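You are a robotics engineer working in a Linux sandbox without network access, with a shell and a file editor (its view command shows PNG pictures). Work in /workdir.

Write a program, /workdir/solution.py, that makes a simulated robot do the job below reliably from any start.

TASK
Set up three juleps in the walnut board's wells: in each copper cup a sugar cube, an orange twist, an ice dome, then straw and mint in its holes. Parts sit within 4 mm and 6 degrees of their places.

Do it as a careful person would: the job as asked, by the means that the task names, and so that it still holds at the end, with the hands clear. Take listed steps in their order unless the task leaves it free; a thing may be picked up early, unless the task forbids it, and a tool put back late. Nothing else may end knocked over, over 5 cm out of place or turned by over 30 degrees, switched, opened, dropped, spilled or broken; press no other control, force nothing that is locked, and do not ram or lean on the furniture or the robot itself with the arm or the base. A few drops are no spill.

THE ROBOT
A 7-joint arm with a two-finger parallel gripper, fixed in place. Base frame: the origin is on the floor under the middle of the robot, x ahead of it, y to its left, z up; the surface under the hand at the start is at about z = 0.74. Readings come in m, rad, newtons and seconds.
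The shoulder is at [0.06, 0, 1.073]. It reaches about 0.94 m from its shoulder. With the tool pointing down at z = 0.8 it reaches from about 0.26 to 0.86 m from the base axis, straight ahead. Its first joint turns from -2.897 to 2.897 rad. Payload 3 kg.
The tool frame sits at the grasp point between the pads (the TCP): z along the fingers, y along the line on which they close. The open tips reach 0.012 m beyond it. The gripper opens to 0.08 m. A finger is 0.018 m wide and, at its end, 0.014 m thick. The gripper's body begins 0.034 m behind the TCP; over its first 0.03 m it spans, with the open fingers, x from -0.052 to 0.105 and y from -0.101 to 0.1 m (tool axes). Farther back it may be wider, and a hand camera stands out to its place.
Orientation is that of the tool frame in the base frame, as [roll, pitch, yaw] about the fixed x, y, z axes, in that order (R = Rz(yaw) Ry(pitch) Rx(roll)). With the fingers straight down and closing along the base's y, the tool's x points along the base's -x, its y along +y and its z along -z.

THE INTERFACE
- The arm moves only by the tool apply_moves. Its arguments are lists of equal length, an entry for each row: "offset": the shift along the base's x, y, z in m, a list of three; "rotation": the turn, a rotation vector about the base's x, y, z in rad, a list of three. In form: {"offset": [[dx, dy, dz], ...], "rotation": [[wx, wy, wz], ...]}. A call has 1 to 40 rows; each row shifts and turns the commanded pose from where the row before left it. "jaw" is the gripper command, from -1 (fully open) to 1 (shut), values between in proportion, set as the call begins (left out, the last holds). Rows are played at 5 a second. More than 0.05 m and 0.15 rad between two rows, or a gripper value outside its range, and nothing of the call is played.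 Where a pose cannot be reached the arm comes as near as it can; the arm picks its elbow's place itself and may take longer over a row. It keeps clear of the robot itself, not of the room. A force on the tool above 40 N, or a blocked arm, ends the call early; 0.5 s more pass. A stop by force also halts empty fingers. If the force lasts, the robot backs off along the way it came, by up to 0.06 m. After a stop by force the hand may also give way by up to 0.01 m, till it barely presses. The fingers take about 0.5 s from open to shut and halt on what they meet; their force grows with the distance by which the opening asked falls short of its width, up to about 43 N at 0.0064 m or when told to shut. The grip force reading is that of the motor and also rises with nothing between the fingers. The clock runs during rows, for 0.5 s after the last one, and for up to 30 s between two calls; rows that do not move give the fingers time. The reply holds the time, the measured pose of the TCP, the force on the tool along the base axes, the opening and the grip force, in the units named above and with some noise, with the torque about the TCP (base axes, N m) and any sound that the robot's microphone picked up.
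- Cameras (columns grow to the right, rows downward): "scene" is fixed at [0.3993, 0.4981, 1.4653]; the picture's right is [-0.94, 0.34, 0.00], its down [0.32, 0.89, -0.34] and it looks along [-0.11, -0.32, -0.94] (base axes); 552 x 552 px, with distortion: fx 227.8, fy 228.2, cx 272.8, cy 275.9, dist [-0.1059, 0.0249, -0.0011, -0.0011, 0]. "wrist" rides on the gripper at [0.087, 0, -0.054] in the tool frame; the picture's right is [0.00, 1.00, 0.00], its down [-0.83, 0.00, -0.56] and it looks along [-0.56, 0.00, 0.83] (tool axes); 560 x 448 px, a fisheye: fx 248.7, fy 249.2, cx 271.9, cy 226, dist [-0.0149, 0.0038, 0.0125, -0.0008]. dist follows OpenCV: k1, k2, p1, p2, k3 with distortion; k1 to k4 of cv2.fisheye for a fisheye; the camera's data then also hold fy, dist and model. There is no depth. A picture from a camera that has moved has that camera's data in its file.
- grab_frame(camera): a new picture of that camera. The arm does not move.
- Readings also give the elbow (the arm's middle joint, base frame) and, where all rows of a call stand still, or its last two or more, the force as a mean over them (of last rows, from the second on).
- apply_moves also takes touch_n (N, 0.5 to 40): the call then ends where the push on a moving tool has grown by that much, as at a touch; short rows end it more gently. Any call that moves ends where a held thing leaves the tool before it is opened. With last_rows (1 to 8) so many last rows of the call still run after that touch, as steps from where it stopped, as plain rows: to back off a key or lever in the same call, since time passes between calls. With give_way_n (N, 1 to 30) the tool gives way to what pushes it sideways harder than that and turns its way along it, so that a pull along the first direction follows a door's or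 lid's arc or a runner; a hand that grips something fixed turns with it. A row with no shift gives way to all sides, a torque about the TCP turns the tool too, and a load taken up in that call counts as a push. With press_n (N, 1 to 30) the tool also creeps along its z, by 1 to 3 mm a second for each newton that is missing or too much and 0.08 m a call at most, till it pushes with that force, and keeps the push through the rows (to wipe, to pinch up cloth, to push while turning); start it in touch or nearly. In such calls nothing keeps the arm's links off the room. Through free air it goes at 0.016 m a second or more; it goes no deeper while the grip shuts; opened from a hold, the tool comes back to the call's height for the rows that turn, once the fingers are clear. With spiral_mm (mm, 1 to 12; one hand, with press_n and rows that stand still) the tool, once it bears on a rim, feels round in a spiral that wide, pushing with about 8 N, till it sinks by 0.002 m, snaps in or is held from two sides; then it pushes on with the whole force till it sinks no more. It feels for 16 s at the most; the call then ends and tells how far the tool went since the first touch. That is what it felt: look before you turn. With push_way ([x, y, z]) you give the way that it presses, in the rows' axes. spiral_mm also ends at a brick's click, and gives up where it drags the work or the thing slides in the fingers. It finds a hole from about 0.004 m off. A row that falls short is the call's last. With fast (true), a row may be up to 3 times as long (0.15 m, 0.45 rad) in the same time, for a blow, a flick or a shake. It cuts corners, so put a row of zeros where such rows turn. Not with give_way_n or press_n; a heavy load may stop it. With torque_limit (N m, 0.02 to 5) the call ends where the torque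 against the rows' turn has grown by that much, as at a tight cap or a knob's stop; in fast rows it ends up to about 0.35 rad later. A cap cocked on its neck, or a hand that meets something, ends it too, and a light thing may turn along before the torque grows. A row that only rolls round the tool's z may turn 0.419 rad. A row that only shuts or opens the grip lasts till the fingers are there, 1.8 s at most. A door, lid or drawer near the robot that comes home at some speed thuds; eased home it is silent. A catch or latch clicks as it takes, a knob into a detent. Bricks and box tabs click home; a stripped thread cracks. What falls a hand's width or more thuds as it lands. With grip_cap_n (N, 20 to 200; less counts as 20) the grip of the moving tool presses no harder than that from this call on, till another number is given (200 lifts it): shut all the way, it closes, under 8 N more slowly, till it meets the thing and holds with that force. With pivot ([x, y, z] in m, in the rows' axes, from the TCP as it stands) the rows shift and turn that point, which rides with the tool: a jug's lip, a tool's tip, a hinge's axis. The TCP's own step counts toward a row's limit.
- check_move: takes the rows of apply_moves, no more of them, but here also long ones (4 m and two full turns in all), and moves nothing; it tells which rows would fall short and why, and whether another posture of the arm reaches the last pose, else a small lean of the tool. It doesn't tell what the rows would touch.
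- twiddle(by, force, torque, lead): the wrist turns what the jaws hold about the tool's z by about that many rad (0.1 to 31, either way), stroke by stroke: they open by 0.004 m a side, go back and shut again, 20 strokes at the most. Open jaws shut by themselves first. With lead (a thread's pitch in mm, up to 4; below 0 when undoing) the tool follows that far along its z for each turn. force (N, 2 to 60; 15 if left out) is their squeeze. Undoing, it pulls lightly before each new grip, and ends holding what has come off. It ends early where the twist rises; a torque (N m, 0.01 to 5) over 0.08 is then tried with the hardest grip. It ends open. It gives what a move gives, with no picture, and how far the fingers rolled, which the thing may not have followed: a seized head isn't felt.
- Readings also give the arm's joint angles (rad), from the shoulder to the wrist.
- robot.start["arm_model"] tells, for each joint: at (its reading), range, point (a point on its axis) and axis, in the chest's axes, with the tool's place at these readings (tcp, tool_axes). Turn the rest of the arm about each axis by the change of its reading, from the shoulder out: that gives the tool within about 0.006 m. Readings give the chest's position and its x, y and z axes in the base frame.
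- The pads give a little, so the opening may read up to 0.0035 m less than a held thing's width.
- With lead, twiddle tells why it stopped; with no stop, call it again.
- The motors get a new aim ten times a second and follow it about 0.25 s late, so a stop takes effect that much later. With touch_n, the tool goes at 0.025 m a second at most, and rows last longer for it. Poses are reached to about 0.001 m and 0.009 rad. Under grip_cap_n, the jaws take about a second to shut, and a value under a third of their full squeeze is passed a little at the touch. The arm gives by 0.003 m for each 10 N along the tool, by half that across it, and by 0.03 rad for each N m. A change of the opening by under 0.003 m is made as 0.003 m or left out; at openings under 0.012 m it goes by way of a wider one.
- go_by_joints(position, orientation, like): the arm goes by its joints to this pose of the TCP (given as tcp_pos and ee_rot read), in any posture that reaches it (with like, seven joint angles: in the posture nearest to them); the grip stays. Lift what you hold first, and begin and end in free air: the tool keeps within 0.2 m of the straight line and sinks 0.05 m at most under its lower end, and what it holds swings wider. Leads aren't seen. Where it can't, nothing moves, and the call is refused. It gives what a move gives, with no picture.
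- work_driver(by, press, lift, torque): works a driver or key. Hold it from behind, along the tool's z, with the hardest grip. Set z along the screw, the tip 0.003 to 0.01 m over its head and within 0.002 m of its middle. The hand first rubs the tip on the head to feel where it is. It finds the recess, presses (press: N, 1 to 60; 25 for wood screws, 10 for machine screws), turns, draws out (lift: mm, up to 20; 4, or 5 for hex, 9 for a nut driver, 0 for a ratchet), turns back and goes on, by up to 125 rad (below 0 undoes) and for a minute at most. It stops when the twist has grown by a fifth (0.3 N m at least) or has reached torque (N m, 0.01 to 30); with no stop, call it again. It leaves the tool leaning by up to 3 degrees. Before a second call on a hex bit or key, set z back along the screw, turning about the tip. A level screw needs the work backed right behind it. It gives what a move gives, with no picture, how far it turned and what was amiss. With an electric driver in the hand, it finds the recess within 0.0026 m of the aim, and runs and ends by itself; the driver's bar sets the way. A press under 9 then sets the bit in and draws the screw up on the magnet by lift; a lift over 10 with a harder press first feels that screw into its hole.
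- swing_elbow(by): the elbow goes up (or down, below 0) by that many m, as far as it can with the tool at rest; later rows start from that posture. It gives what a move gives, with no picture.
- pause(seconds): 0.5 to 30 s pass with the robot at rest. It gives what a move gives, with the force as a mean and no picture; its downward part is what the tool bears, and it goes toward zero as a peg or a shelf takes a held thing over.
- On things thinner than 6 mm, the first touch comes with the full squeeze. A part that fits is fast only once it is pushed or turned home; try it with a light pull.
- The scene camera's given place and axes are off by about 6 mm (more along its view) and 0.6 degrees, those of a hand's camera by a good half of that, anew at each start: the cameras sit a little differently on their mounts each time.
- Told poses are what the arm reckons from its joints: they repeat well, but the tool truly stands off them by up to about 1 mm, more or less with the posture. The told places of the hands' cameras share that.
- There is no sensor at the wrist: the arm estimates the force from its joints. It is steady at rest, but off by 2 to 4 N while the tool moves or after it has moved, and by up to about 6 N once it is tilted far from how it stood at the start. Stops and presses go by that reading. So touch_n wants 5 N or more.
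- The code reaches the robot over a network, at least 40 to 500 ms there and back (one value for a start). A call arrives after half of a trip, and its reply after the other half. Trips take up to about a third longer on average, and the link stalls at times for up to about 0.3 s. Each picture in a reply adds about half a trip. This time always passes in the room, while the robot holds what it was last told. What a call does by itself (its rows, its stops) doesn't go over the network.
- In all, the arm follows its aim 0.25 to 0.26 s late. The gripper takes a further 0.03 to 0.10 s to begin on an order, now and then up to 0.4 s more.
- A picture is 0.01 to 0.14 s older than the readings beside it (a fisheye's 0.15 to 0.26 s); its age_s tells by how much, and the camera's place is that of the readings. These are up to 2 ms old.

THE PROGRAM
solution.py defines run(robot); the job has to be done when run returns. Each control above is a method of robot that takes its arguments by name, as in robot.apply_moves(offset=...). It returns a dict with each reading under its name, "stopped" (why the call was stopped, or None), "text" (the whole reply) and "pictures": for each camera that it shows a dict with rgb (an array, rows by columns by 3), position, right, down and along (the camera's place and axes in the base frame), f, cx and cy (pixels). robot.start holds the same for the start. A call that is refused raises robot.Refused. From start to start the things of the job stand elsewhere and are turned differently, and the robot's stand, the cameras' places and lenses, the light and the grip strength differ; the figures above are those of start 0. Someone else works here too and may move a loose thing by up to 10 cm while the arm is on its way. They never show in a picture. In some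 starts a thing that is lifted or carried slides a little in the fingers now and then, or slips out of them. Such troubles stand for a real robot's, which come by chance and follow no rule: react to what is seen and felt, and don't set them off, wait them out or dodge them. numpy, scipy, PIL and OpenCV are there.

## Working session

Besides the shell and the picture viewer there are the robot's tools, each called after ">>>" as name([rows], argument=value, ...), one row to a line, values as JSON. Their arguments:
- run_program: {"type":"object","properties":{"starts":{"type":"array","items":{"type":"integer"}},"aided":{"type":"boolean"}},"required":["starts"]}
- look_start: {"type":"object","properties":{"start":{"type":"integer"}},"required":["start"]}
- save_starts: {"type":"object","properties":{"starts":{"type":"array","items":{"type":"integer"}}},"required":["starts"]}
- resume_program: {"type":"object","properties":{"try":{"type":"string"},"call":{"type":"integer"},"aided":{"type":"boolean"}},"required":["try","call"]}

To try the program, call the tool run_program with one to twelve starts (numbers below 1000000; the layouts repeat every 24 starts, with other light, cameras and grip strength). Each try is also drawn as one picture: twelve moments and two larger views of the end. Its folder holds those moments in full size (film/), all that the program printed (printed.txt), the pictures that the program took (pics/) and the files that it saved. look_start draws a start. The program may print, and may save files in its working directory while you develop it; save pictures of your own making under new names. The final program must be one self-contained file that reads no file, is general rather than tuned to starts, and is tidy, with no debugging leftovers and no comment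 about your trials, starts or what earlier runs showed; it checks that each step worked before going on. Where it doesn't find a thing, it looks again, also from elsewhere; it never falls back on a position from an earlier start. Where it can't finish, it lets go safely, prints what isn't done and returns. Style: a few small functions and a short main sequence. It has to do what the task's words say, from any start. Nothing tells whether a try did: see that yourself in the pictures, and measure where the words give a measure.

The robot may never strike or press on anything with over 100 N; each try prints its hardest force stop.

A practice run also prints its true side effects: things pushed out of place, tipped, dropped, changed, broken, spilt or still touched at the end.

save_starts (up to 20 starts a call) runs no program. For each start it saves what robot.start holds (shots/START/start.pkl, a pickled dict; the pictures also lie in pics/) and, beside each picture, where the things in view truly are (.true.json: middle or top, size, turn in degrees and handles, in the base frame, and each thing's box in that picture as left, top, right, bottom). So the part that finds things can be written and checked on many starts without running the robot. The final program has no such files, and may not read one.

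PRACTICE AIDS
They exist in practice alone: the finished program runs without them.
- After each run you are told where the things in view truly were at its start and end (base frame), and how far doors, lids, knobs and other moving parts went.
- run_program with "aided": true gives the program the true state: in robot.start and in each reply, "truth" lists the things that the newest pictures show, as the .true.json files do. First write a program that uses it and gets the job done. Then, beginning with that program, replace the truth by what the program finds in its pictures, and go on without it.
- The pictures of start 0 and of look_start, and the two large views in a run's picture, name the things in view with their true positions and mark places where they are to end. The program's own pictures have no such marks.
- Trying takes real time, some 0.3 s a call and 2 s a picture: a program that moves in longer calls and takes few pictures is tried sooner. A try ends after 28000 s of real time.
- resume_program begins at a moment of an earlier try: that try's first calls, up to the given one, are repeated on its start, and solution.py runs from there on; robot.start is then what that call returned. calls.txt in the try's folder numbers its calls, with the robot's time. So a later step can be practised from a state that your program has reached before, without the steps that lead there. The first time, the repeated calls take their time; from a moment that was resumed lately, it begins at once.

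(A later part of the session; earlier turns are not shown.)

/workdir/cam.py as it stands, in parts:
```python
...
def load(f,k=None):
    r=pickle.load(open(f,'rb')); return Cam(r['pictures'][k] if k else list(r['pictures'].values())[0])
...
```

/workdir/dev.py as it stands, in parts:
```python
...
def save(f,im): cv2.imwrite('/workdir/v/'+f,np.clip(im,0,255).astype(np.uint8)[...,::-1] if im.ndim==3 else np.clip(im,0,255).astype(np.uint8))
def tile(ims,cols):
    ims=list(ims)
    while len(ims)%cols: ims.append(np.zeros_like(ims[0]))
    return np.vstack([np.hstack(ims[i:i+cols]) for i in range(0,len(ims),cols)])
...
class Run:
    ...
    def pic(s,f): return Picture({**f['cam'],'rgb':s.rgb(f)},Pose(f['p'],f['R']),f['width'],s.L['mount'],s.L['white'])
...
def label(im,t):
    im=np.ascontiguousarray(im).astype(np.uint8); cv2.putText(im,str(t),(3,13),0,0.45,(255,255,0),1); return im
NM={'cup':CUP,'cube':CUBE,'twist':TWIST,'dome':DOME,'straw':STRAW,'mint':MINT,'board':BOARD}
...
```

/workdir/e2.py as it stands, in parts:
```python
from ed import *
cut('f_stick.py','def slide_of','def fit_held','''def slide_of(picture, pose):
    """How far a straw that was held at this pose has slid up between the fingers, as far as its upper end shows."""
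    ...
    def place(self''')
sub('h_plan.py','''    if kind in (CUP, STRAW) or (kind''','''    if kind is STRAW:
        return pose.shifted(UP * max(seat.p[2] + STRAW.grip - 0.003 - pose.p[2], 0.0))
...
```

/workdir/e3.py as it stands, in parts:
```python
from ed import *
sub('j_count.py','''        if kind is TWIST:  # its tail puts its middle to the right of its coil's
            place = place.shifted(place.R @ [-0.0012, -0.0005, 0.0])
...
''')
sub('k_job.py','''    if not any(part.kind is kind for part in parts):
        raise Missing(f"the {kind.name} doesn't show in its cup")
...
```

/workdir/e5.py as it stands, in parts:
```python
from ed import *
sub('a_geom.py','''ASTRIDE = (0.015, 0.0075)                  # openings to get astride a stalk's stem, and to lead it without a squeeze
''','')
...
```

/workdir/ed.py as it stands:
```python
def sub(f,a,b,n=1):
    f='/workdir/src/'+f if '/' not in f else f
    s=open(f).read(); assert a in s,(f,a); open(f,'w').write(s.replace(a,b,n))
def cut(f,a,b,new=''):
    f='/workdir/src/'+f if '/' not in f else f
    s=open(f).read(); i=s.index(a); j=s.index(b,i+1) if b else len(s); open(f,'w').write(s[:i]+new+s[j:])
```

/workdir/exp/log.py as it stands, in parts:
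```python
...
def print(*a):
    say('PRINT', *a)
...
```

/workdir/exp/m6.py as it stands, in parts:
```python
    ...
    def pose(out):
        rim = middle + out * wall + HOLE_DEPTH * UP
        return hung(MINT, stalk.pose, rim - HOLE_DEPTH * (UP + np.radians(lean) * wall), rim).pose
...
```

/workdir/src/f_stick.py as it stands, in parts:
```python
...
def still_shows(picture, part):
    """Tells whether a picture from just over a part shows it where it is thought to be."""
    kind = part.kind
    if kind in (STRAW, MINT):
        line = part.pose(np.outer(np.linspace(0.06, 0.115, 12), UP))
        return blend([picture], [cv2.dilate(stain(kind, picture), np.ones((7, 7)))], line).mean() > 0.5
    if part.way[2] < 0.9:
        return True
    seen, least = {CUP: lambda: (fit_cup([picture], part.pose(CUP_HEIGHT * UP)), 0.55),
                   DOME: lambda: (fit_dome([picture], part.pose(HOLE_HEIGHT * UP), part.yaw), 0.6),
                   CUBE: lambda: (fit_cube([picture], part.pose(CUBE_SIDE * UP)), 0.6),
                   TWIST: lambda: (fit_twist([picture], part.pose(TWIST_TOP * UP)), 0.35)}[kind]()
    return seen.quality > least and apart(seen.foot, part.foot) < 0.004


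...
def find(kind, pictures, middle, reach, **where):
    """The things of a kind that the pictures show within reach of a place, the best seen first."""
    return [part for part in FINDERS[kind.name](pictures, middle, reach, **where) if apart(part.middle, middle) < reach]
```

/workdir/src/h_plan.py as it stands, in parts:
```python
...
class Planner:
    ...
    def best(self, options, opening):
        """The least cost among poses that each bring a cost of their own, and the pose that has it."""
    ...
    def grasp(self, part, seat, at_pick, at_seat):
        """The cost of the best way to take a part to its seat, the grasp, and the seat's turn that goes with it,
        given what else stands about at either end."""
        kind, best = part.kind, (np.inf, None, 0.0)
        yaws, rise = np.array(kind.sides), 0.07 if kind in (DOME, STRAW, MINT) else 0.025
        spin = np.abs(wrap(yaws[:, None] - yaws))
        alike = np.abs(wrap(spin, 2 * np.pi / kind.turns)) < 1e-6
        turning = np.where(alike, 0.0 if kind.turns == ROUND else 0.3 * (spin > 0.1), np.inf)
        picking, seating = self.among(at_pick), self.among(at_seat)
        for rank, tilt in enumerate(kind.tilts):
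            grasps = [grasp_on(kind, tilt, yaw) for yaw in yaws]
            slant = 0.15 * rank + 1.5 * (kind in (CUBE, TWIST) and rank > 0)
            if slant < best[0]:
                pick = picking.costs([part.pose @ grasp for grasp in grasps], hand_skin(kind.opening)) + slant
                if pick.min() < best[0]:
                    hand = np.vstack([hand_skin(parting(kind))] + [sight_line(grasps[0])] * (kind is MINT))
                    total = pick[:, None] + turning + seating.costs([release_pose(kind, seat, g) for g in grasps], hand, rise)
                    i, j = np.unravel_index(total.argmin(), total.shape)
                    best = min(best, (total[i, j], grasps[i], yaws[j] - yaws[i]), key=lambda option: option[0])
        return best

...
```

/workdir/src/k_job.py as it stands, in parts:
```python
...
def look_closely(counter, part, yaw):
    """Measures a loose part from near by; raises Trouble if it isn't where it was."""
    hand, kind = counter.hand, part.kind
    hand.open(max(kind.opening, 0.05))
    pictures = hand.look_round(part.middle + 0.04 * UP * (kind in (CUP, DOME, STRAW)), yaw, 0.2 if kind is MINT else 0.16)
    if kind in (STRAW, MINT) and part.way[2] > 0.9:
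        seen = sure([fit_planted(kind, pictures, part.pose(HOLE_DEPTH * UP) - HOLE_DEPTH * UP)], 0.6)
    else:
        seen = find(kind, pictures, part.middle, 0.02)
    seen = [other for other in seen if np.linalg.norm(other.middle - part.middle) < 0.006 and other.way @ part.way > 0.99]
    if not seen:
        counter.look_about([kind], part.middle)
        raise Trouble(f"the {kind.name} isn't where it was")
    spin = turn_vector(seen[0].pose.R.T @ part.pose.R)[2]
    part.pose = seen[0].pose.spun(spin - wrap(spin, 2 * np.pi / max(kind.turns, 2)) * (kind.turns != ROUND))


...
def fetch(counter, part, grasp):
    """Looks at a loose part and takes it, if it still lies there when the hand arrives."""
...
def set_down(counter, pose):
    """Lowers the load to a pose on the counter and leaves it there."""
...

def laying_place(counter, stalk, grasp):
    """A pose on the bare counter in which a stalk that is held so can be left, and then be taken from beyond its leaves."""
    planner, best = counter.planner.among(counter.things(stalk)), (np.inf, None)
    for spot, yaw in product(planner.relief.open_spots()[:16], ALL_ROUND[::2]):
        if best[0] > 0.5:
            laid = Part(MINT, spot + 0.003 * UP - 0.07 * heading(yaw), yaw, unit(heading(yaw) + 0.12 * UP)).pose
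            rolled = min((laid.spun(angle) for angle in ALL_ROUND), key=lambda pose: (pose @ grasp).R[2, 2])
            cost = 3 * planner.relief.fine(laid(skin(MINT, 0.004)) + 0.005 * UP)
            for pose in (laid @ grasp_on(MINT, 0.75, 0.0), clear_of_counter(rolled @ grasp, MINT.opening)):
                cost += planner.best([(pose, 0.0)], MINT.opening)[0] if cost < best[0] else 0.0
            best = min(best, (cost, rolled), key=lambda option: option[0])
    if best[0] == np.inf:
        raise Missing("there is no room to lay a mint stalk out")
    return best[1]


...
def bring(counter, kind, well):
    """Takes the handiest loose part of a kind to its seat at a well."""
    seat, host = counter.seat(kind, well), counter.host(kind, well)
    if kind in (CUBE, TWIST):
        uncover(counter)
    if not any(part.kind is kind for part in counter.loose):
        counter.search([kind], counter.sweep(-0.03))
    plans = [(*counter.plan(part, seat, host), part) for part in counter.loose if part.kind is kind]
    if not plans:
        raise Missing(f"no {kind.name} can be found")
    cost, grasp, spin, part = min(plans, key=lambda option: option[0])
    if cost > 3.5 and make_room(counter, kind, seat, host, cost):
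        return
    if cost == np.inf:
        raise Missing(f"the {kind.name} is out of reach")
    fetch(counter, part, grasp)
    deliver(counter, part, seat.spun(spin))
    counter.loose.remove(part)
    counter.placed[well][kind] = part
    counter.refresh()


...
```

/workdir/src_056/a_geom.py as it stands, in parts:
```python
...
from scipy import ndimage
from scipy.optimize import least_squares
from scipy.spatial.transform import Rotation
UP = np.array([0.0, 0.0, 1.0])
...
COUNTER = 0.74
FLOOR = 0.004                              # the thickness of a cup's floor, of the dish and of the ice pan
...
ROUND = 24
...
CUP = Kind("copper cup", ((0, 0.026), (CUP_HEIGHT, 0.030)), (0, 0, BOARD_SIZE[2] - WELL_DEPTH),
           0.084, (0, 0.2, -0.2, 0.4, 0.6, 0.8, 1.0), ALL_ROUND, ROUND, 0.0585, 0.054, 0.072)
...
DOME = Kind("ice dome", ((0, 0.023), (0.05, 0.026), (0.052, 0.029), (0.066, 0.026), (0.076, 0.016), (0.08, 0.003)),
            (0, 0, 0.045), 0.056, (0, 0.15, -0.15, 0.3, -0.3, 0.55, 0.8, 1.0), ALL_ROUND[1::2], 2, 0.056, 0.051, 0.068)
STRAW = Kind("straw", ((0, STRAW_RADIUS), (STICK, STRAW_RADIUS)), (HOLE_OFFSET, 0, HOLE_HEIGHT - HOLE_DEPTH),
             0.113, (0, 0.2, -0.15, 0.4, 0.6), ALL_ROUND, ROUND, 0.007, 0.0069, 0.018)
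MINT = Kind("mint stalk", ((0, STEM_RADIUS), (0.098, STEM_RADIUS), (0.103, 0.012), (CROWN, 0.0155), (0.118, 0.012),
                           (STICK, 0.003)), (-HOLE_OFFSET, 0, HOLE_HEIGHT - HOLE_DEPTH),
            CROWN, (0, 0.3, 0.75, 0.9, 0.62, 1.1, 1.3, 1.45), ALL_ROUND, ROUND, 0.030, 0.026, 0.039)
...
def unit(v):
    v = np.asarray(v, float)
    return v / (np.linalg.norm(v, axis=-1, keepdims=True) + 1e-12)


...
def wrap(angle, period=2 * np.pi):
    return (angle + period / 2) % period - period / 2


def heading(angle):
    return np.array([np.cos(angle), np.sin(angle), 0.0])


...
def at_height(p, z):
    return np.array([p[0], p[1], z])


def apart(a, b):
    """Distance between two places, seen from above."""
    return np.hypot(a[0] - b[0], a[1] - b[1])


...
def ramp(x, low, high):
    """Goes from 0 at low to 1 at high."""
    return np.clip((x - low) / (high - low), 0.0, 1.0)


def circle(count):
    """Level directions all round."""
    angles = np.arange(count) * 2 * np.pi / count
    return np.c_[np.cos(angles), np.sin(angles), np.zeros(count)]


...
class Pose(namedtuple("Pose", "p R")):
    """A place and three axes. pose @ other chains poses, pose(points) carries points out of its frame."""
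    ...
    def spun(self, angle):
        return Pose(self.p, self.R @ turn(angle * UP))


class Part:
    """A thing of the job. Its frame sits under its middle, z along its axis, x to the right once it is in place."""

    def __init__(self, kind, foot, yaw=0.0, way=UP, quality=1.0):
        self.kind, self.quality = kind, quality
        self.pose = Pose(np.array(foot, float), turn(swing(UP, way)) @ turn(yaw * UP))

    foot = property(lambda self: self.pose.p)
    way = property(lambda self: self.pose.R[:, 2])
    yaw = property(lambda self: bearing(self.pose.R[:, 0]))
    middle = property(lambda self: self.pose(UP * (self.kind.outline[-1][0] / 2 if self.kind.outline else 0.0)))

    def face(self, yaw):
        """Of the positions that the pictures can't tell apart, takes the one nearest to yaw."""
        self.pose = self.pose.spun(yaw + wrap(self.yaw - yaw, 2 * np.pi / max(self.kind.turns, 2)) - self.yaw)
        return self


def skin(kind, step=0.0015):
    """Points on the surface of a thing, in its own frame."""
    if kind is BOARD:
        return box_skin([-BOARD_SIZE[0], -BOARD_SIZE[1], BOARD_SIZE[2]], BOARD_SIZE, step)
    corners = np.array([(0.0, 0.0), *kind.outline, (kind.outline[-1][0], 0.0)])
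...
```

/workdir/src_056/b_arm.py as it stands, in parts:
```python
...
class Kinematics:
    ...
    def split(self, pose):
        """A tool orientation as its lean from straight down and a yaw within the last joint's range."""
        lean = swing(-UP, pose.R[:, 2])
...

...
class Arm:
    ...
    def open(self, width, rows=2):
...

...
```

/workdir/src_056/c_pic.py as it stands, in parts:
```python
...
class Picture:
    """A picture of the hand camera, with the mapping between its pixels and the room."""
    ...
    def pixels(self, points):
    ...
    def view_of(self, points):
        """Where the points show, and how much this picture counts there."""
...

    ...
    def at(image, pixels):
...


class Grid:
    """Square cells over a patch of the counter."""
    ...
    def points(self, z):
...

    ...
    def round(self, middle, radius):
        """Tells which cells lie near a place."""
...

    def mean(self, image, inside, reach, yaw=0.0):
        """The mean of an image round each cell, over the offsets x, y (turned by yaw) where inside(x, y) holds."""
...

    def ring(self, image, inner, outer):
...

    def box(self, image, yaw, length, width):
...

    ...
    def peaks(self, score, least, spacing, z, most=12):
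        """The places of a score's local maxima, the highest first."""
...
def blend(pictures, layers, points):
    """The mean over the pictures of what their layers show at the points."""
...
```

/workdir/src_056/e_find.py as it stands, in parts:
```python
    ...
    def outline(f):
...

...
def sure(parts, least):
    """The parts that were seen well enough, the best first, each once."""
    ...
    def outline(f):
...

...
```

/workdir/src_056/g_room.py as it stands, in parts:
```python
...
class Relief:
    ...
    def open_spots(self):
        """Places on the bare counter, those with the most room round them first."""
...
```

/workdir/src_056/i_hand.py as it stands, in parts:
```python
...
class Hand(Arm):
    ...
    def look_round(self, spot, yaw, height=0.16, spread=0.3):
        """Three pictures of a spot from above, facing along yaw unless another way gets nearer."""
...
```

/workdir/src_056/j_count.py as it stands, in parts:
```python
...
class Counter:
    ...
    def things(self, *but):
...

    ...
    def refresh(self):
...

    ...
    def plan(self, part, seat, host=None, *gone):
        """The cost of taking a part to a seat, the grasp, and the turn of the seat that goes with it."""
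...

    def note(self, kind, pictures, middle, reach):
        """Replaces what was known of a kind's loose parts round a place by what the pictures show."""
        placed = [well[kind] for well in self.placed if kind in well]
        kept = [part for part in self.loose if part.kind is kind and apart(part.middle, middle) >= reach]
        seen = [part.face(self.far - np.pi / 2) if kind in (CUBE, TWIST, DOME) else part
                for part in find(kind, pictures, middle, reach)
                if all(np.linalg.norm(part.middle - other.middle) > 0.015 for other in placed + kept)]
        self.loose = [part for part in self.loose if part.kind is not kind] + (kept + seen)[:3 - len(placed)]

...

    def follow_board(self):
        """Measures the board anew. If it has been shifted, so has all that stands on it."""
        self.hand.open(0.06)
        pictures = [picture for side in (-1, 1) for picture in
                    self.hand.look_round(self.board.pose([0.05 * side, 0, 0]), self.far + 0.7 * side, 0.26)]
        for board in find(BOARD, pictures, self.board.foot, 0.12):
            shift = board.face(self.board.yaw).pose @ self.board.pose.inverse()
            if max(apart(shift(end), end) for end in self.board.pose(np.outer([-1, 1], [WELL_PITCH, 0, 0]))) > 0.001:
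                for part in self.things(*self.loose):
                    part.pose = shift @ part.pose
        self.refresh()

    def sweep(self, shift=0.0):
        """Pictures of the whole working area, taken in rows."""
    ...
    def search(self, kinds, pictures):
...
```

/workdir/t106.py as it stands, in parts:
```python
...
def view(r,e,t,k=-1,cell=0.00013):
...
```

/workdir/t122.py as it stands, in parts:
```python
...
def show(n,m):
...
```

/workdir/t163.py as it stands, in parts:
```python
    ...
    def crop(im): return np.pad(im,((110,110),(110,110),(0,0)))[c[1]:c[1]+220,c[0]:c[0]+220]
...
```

View /workdir/v/a.png

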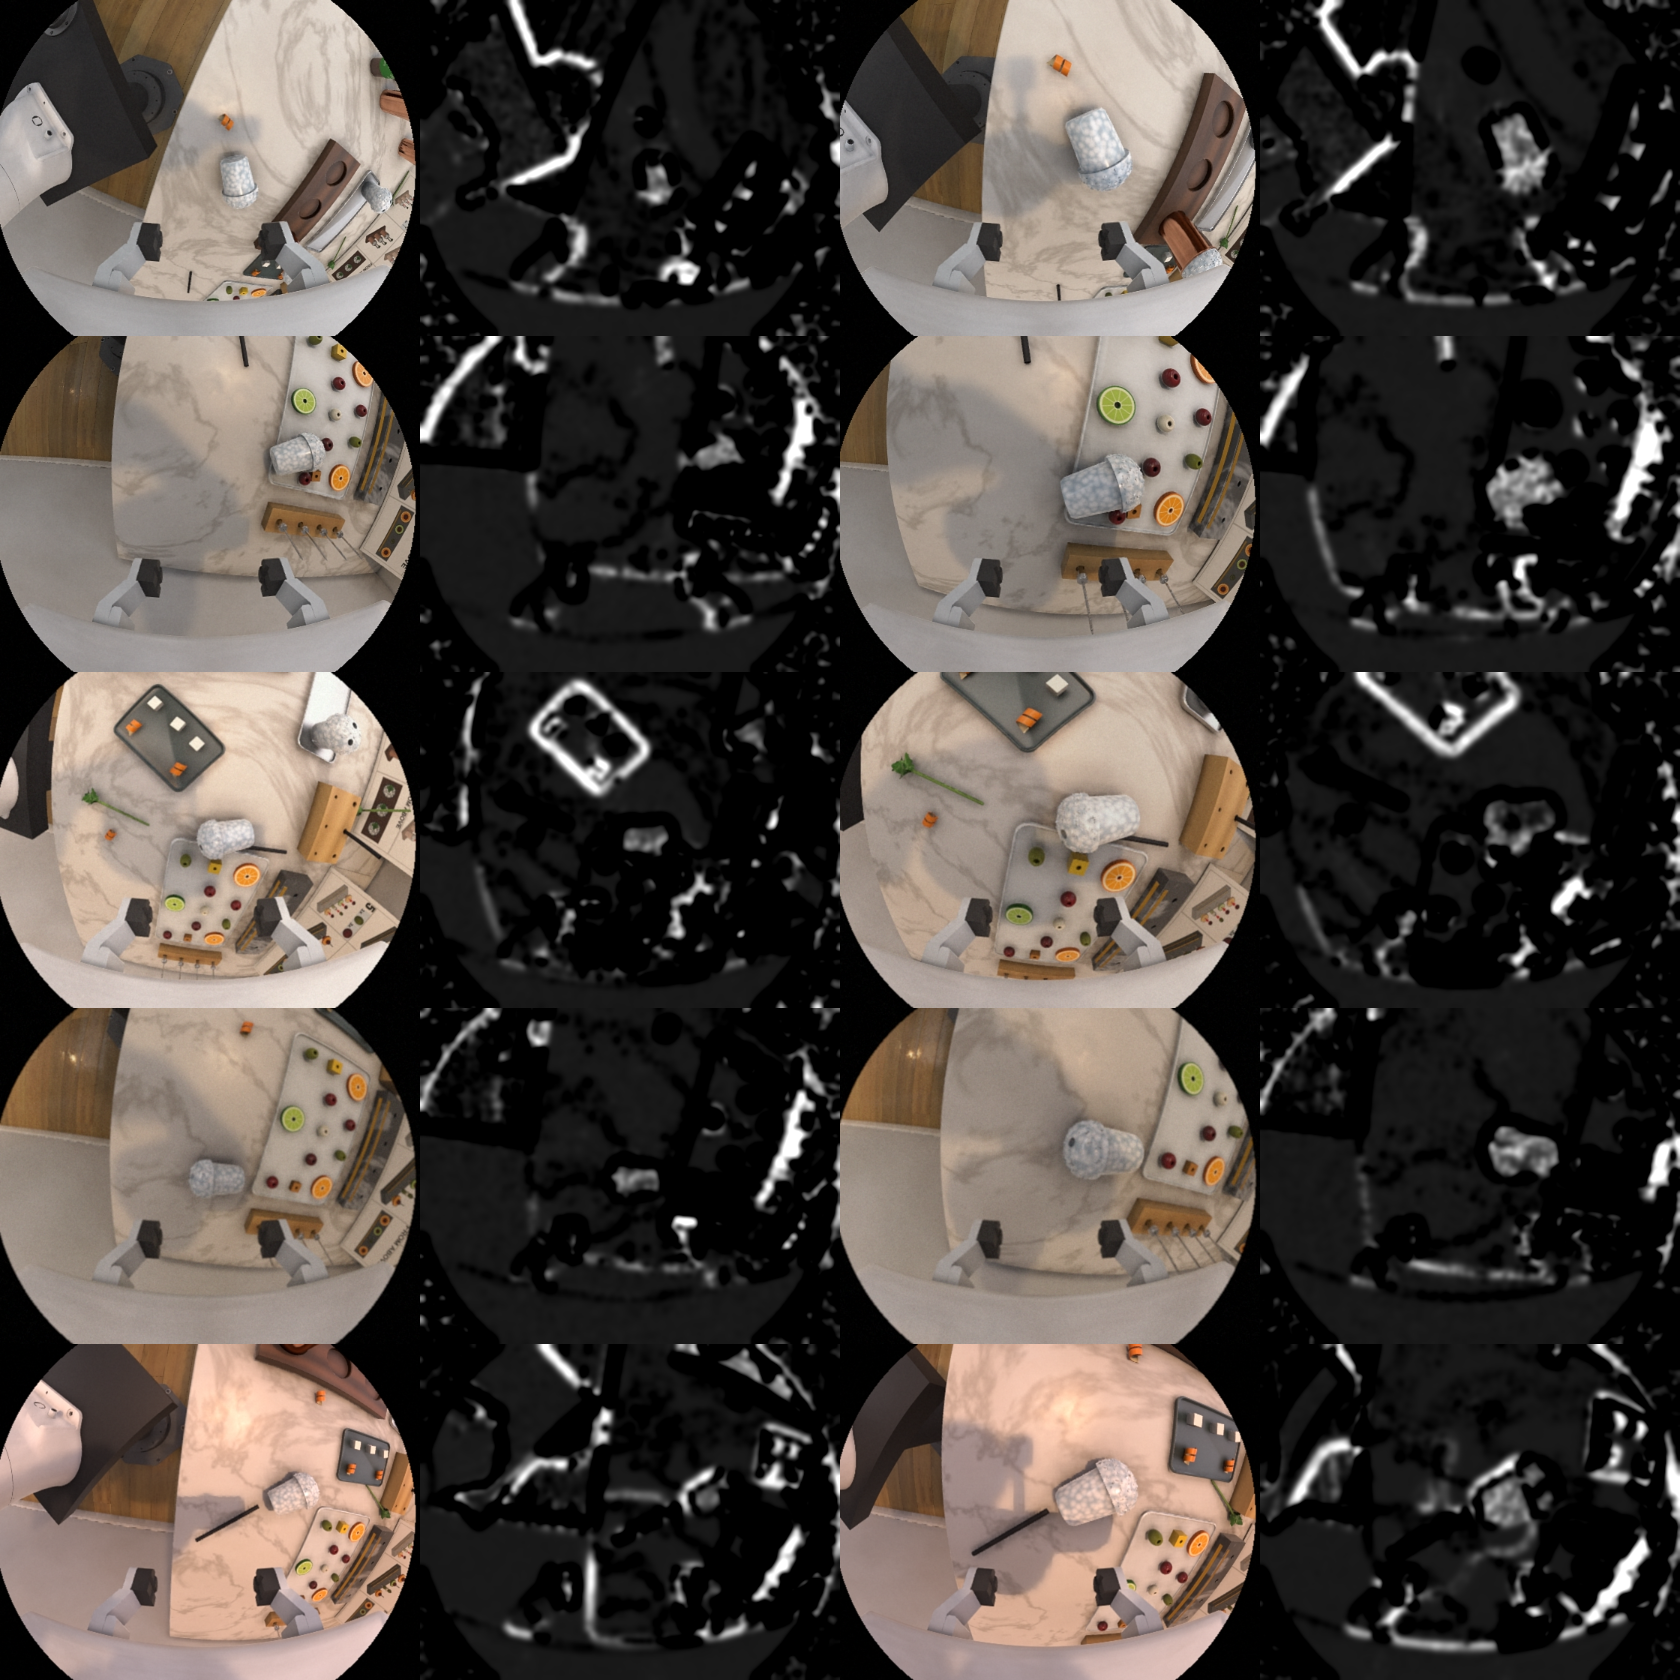

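```bash
cd /workdir && cat > src/e_tumb.py <<'E'


# ------------------------------------------------------------------ finding a cup or dome that has been dropped

def sheen(kind, picture):
    """A layer in which copper, or ice, stands out from the marble."""
    if kind is CUP:
        return ramp(picture.red, 0.0, 0.2)
    return 1.5 * ramp(cv2.morphologyEx(picture.blue - picture.red, cv2.MORPH_CLOSE, np.ones((7, 7))), -0.1, 0.25)


def mottle(picture):
    """Marks the pale specks on bluish ground that crushed ice has."""
    warm, light = (cv2.GaussianBlur(layer, (0, 0), 1) - cv2.GaussianBlur(layer, (0, 0), 3)
                   for layer in (picture.red - picture.blue, picture.light))
    return cv2.GaussianBlur(np.clip(1000 * warm * light, -1, 1), (0, 0), 4)


def stands_out(picture, layer, points, band):
    """How clearly the outline of a body shows in a layer, within a band of pixels, and the share of it that is in view."""
    hull = cv2.convexHull(picture.pixels(points))[:, 0]
    hull = np.vstack([hull, hull[:1]])
    run = np.r_[0, np.cumsum(np.linalg.norm(np.diff(hull, axis=0), axis=1))]
    rim = np.transpose([np.interp(np.linspace(0, run[-1], 64), run, axis) for axis in hull.T])
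    spots = rim + unit(np.gradient(rim, axis=0))[:, ::-1] * [band, -band] * np.linspace(-1, 1, 8)[:, None, None]
    shades, free = picture.at(layer, spots), picture.at(picture.free, spots).min(0)
    return (free * np.tanh(3 * (shades[:4] - shades[4:]).mean(0))).mean(), free.mean()


def fit_fallen(kind, pictures, middle, yaw):
    """A cup or dome that lies on its side with its top towards yaw, by its outline."""
    layers, body = [sheen(kind, picture) for picture in pictures], skin(kind, 0.008) * [0.975, 0.975, 1]
    length, rise = kind.outline[-1][0], 0.045 if kind is CUP else 0.15

    def lying(f):
        way = unit(heading(f[3]) + f[4] * UP)
        return Part(kind, f[:3] - way * length / 2, f[3] - kind.sides[0], way)

    def vagueness(f, band):
        seen, free = np.sum([stands_out(*view, lying(f).pose(body), band) for view in zip(pictures, layers)], 0)
        return (f[4] - rise) ** 2 - seen / max(free, 1.5)

    f = np.r_[middle, yaw, rise]
    for band in (10, 4):
        simplex = f + band * np.vstack([np.zeros(5), np.diag([0.001, 0.001, 0.001, 0.02, 0.02])])
        f = minimize(vagueness, f, (band,), "Nelder-Mead", options={"initial_simplex": simplex, "maxfev": 200}).x
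    part = lying(f)
    axis = part.pose(np.outer(np.linspace(0.015, 0.06, 9), UP))
    speckled = kind is DOME and np.median(blend(pictures, map(mottle, pictures), axis)) > 0.05
    part.quality = 0.2 * speckled - vagueness(f, 4) if speckled or kind is CUP else 0.0
    return part


def find_fallen(kind, pictures, middle, reach):
    grid, half, z = Grid(middle, reach + 0.05, 0.004), kind.outline[-1][0] / 2, COUNTER + 0.028
    image, found = blend(pictures, (sheen(kind, picture) for picture in pictures), grid.points(z)), []
    for spot in grid.peaks(grid.ring(image, 0.0, 0.028) - grid.ring(image, 0.045, 0.06), 0.2, 0.04, z, most=int(30 * reach) + 2):
        near = grid.round(spot, 0.025)
        _, spot, yaw = grid.best(lambda yaw: grid.box(image, yaw, half, 0.026) - grid.box(image, yaw, half + 0.012, 0.038) + near,
                                 np.radians(np.arange(0, 180, 6)), z)
        views = sorted(pictures, key=lambda picture: -picture.view_of(spot[None])[1][0])[:4]
        found += sure([fit_fallen(kind, views, spot, ahead) for ahead in (yaw, yaw + np.pi)], 0.68)[:1]
    return sure(found, 0.0)


def find_dropped(kind, pictures, middle, reach):
    """Cups or domes that stand on top of something, and then those that lie on their sides."""
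    finder = find_cups if kind is CUP else find_domes
    standing = [part for rise in (0.0, 0.012, 0.022, 0.034) for part in finder(pictures, middle, reach, COUNTER + rise)]
    return sure(standing, 0.7) + find_fallen(kind, pictures, middle, reach)
E
python3 - <<'E'
from ed import *
sub('a_geom.py','from scipy.optimize import least_squares','from scipy.optimize import least_squares, minimize')
sub('a_geom.py','''    middle = property(''','''    fallen = property(lambda self: self.kind in (CUP, DOME) and self.way[2] < 0.9)
    middle = property(''')
sub('f_stick.py','''    if part.way[2] < 0.9:
        return True''','''    if part.fallen:
        return True''')
cut('j_count.py','    def note(','    def follow_board','''    def count(self, kind):
        return sum(part.kind is kind for part in self.things())

    def note(self, kind, pictures, middle, reach):
        """Replaces what was known of a kind's loose parts round a place by what the pictures show."""
        def add(parts, spacing):
            for part in parts:
                if self.count(kind) < 3 and all(other.kind is not kind or np.linalg.norm(part.middle - other.middle) > spacing
                                                for other in self.things()):
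                    self.loose.append(part.face(self.far - np.pi / 2) if kind.turns != ROUND and not part.fallen else part)

        self.loose = [part for part in self.loose if part.kind is not kind or apart(part.middle, middle) >= reach]
        add(find(kind, pictures, middle, reach), 0.015)
        if kind in (CUP, DOME) and self.count(kind) < 3:
            add(find_dropped(kind, pictures, middle, reach), 0.05)

    def look_about(self, kinds, spot):
        """Looks for the loose parts of these kinds round a place, and all over for a cup or dome, which may have rolled."""
        self.hand.open(0.06)
        pictures = self.hand.look_round(at_height(spot, COUNTER), self.hand.joints.split(self.hand.aim)[1], 0.28)
        for kind in kinds:
            self.note(kind, pictures, spot, 0.17)
            if kind in (CUP, DOME) and self.count(kind) < 3:
                self.search([kind], self.sweep(-0.08))
        self.refresh()

''')
sub('k_job.py','''    else:
        seen = find(kind, pictures, part.middle, 0.02)
''','''    elif kind in (STRAW, MINT) or part.fallen:
        seen = (find_fallen if part.fallen else find)(kind, pictures, part.middle, 0.02)
    else:
        seen = find(kind, pictures, part.middle, 0.02, floor=COUNTER + FLOOR * round((part.foot[2] - COUNTER) / FLOOR))
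''')
sub('k_job.py','''def laying_place(''','''def set_upright(counter, part):
    """Stands a cup or dome that has fallen over on the bare counter, if there is a way."""
    spots = [Pose(spot, np.eye(3)) for spot in counter.hand.relief.open_spots()[:10]]
    _, grasp, spin, spot = min(((*counter.plan(part, spot), spot) for spot in spots),
                               key=lambda option: option[0] + 2 * apart(option[3].p, part.foot))
    if grasp:
        fetch(counter, part, grasp)
        set_down(counter, spot.spun(spin))
        counter.look_about([part.kind], spot.p)


def laying_place(''')
sub('k_job.py','''    plans = [(*counter.plan(part, seat, host), part) for part in counter.loose if part.kind is kind]
''','''    for part in [part for part in counter.loose if part.fallen]:
        set_upright(counter, part)
    plans = [(*counter.plan(part, seat, host), part) for part in counter.loose if part.kind is kind]
''')
sub('h_plan.py','''        alike = np.abs(wrap(spin, 2 * np.pi / kind.turns)) < 1e-6
''','''        alike = part.fallen | (np.abs(wrap(spin, 2 * np.pi / kind.turns)) < 1e-6)
''')
E
cat > t167.py <<'E'
from dev import *
cases=pickle.load(open('data/fell.pkl','rb')); R={}
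for name,n,kind,t in cases:
    r=R.setdefault(name,None) or Run(name); R[name]=r; k=CUP if 'cup' in kind else DOME; c=np.array(t['centre'])
    spot=[e for e in r.L['events'] if e[0]=='fell' and e[1]==n][0][3]
    for tag,fs,mid,reach in (('wide',r.F[n-6:n-3],spot,0.17),('near',r.F[n-3:n],c,0.02)):
        P=[r.pic(f) for f in fs]; t0=time.time(); F=find(k,P,mid,reach)+find_dropped(k,P,mid,reach)
        good=[f for f in F if apart(f.middle,c)<0.02]
        print(name[4:],k.name[-4:],tag,'%.1fs'%(time.time()-t0),['q %.2f off %s tilt %.0f(%d)'%(f.quality,(c-f.middle)*1e3,np.degrees(np.arccos(f.way[2])),t['tilt']) for f in good][:2],'other',['%.2f t%.0f'%(f.quality,np.degrees(np.arccos(f.way[2]))) for f in F if f not in good])
E
python3 t167.py
```

```text
start108 dome wide 4.0s ['q 1.04 off [-2.06  0.73  0.51] tilt 80(81)'] other []
start108 dome near 0.5s ['q 0.94 off [-2.38  0.29  0.82] tilt 79(81)'] other []
start108  cup wide 3.6s ['q 0.95 off [ 1.48 -1.11  1.98] tilt 87(87)'] other ['0.89 t0']
start108  cup near 0.5s ['q 0.91 off [ 0.99 -0.69  0.97] tilt 85(87)'] other []
start108 dome wide 4.0s ['q 0.70 off [15.09 -3.65 -9.02] tilt 0(85)', 'q 0.70 off [-5.77  1.95 13.34] tilt 82(85)'] other []
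start108 dome near 0.6s [] other []
start112 dome wide 4.0s ['q 0.89 off [2.78 0.37 0.35] tilt 80(81)'] other ['1.00 t0']
start112 dome near 0.5s ['q 0.80 off [3.23 0.45 1.11] tilt 79(81)'] other []
start112  cup wide 3.8s ['q 0.98 off [ 0.24 -0.91 -0.59] tilt 0(0)', 'q 0.99 off [ 0.3  -0.93 -0.9 ] tilt 0(0)'] other ['0.69 t89']
start112  cup near 0.6s ['q 0.92 off [-0.24 -0.67  0.12] tilt 0(0)', 'q 0.93 off [-0.22 -0.67 -0.07] tilt 0(0)'] other []
start112  cup wide 3.8s [] other []
start112  cup near 0.5s [] other []
start119 dome wide 2.8s ['q 0.93 off [ 2.19 -0.91  0.69] tilt 80(81)'] other []
start119 dome near 0.5s ['q 0.88 off [ 1.48 -0.98  1.07] tilt 79(81)'] other []
start119  cup wide 3.4s ['q 0.96 off [-0.27  0.39  0.93] tilt 86(87)'] other []
start119  cup near 0.5s ['q 0.95 off [-0.78  0.14  1.13] tilt 87(87)'] other []
start21 dome wide 4.2s ['q 0.92 off [ 1.51 -1.9   2.85] tilt 77(81)'] other []
start21 dome near 0.5s ['q 0.81 off [ 1.54 -2.21  1.85] tilt 78(81)'] other []
start21  cup wide 3.9s ['q 0.97 off [1.6  1.47 2.71] tilt 87(87)'] other ['0.82 t0', '0.86 t78']
start21  cup near 0.5s ['q 0.94 off [1.78 1.11 2.49] tilt 88(87)'] other []
start73 dome wide 4.1s ['q 1.00 off [0.13 0.43 0.26] tilt 0(0)', 'q 1.00 off [0.13 0.42 0.28] tilt 0(0)'] other ['0.70 t0']
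start73 dome near 0.7s ['q 1.00 off [-0.04  0.21  0.47] tilt 0(0)', 'q 1.00 off [-0.05  0.2   0.52] tilt 0(0)'] other []
start73  cup wide 3.7s [] other ['0.97 t0']
start73  cup near 0.9s ['q 0.86 off [-0.85 -0.56 -0.2 ] tilt 87(87)'] other []
start75  cup wide 3.7s ['q 0.91 off [-0.09 -0.32 -0.5 ] tilt 0(0)', 'q 0.91 off [-0.03 -0.29 -0.5 ] tilt 0(0)'] other []
start75  cup near 0.6s ['q 0.87 off [-0.23 -0.52 -0.5 ] tilt 0(0)', 'q 0.87 off [-0.23 -0.52 -0.5 ] tilt 0(0)'] other []
```

```bash
cd /workdir && cat > t168.py <<'E'
from dev import *
import collections
L=pickle.load(open('data/lying.pkl','rb')); G=collections.defaultdict(list); sets=[]; R={}
for name,i,k,t in L: G[name,k,tuple(t['centre'])].append((i,t))
for (name,k,c),v in G.items():
    if len(v)<20: continue
    r=R.setdefault(name,None) or Run(name); R[name]=r; c=np.array(c); I={i for i,_ in v}
    def score(i): return sum(apart(r.F[j]['cam']['position'],c)+0.5*abs(r.F[j]['cam']['position'][2]-0.98) for j in (i,i+1,i+2))
    ok=[i for i in I if i+1 in I and i+2 in I and min(apart(r.F[a]['cam']['position'],r.F[b]['cam']['position']) for a,b in((i,i+1),(i+1,i+2)))>0.03]
    if not ok: continue
    i=min(ok,key=score); sets.append((name,k,c,v[0][1]['tilt'],[r.pic(r.F[j]) for j in(i,i+1,i+2)]))
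for name,n,kind,t in pickle.load(open('data/fell.pkl','rb')):
    if t['tilt']<45: continue
    r=R.setdefault(name,None) or Run(name); R[name]=r
    for fs in (r.F[n-6:n-3],r.F[n-3:n]): sets.append((name,kind[-4:].strip(),np.array(t['centre']),t['tilt'],[r.pic(f) for f in fs]))
pickle.dump([(a,b,c,d,[p.__dict__ for p in P]) for a,b,c,d,P in [(a,b,c,d,P) for a,b,c,d,P in sets] if not [p.__dict__.update(tool=tuple(p.tool)) for p in P]==0],open('data/fallsets.pkl','wb'))
E
python3 t168.py
cat > t169.py <<'E'
from dev import *
if len(sys.argv)>1: exec(sys.argv[1])
ims=[]
for name,k,c,tilt,D in pickle.load(open('data/fallsets.pkl','rb')):
    P=[]
    for d in D: p=Picture.__new__(Picture); p.__dict__.update(d); p.tool=Pose(*p.tool); P.append(p)
    K=NM[k]
    if K is not KK: continue
    _s=sure; sure=lambda parts,least:_s(parts,0); F=find_fallen(K,P,c,0.02); sure=_s
    p=max(P,key=lambda p:p.view_of(c[None])[1][0]); im=np.ascontiguousarray(p.rgb).copy(); txt='none'
    for f in F[:1]: cv2.polylines(im,[cv2.convexHull(p.pixels(f.pose(skin(K)))).astype(np.int32)],True,(0,255,0),1); cv2.circle(im,tuple(map(int,p.pixels(f.foot))),3,(0,0,255),-1); txt='q%.2f %s t%.0f/%d'%(f.quality,np.round((c-f.middle)*1e3).astype(int),np.degrees(np.arccos(f.way[2])),tilt)
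    cc=np.clip(p.pixels(c).astype(int),0,[559,447]); crop=lambda im:np.pad(im,((100,100),(100,100),(0,0)))[cc[1]:cc[1]+200,cc[0]:cc[0]+200]
    ims+=[label(crop(im),txt),crop(np.uint8(np.clip(sheen(K,p)*170,0,255))[...,None].repeat(3,2))]
save('a.png',tile(ims,8))
E
python3 t169.py "KK=CUP"
```

```text
(no output)
```

View /workdir/v/a.png

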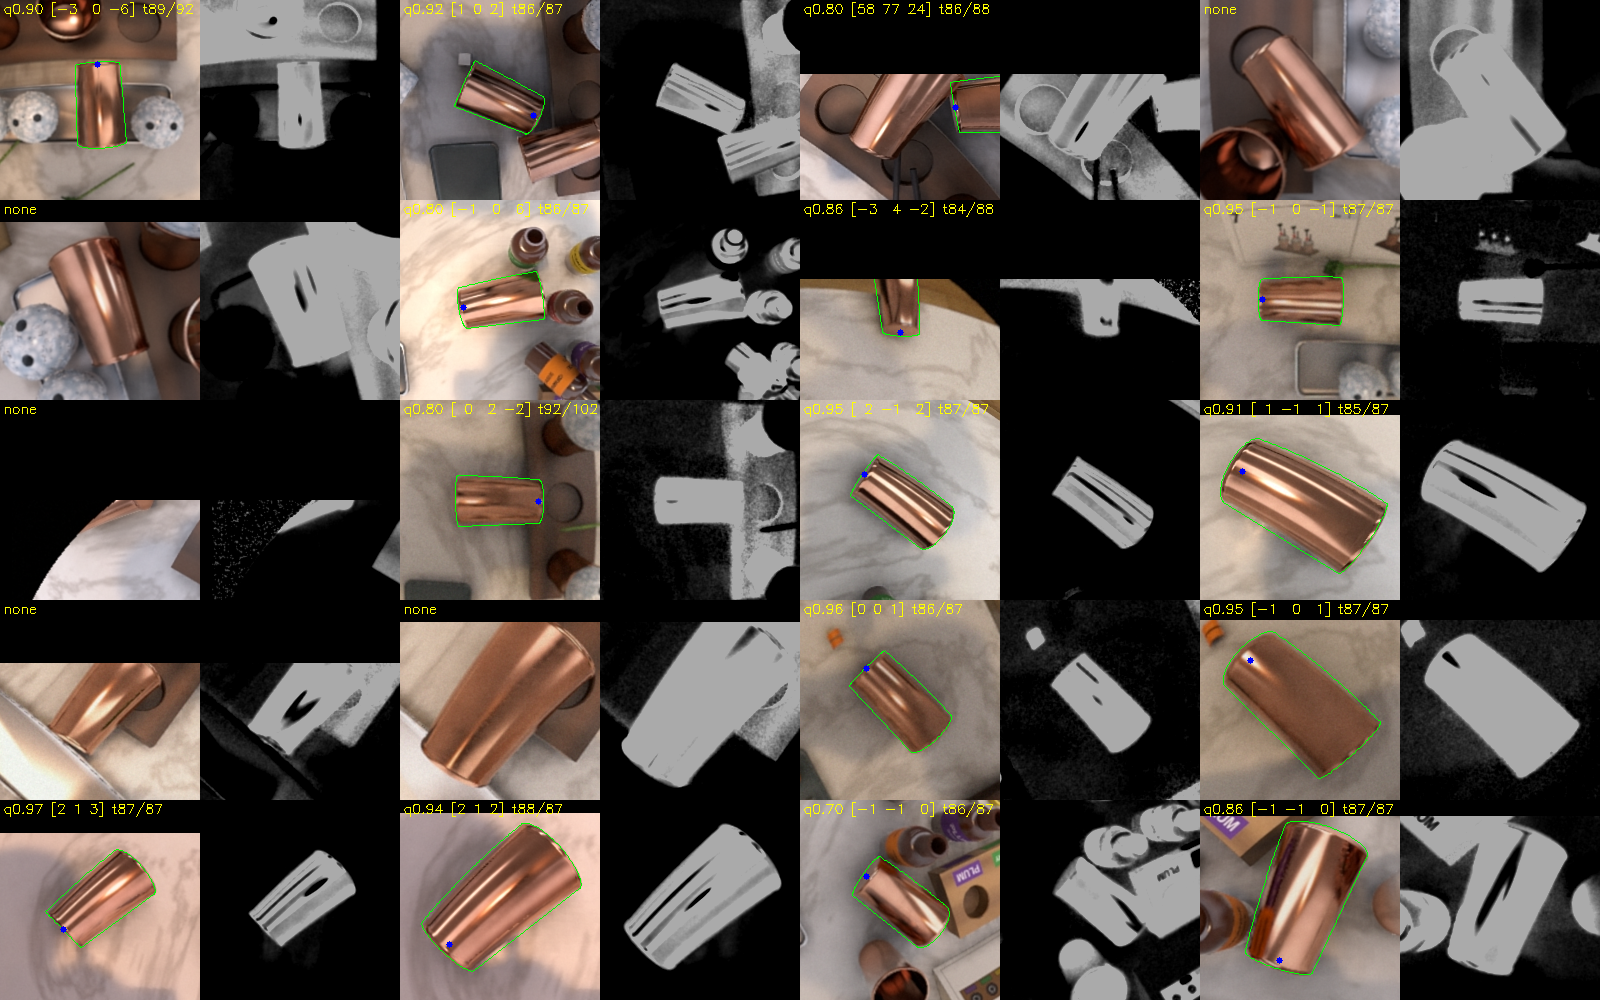

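```bash
cd /workdir && python3 - <<'E'
from ed import *
cut('e_tumb.py','    if kind is CUP:\n        return ramp(picture.red','\n\ndef mottle','''    if kind is CUP:
        layer = 1.7 * ramp(picture.red, 0.0, 0.3) * ramp(picture.light, -2.4, -0.8)
    else:
        layer = 1.5 * ramp(picture.blue - picture.red, -0.1, 0.25)
    return cv2.morphologyEx(layer, cv2.MORPH_CLOSE, np.ones((7, 7)))
''')
E
python3 t169.py "KK=CUP"; cp v/a.png v/b.png;  python3 t169.py "KK=DOME"
```

```text
(no output)
```

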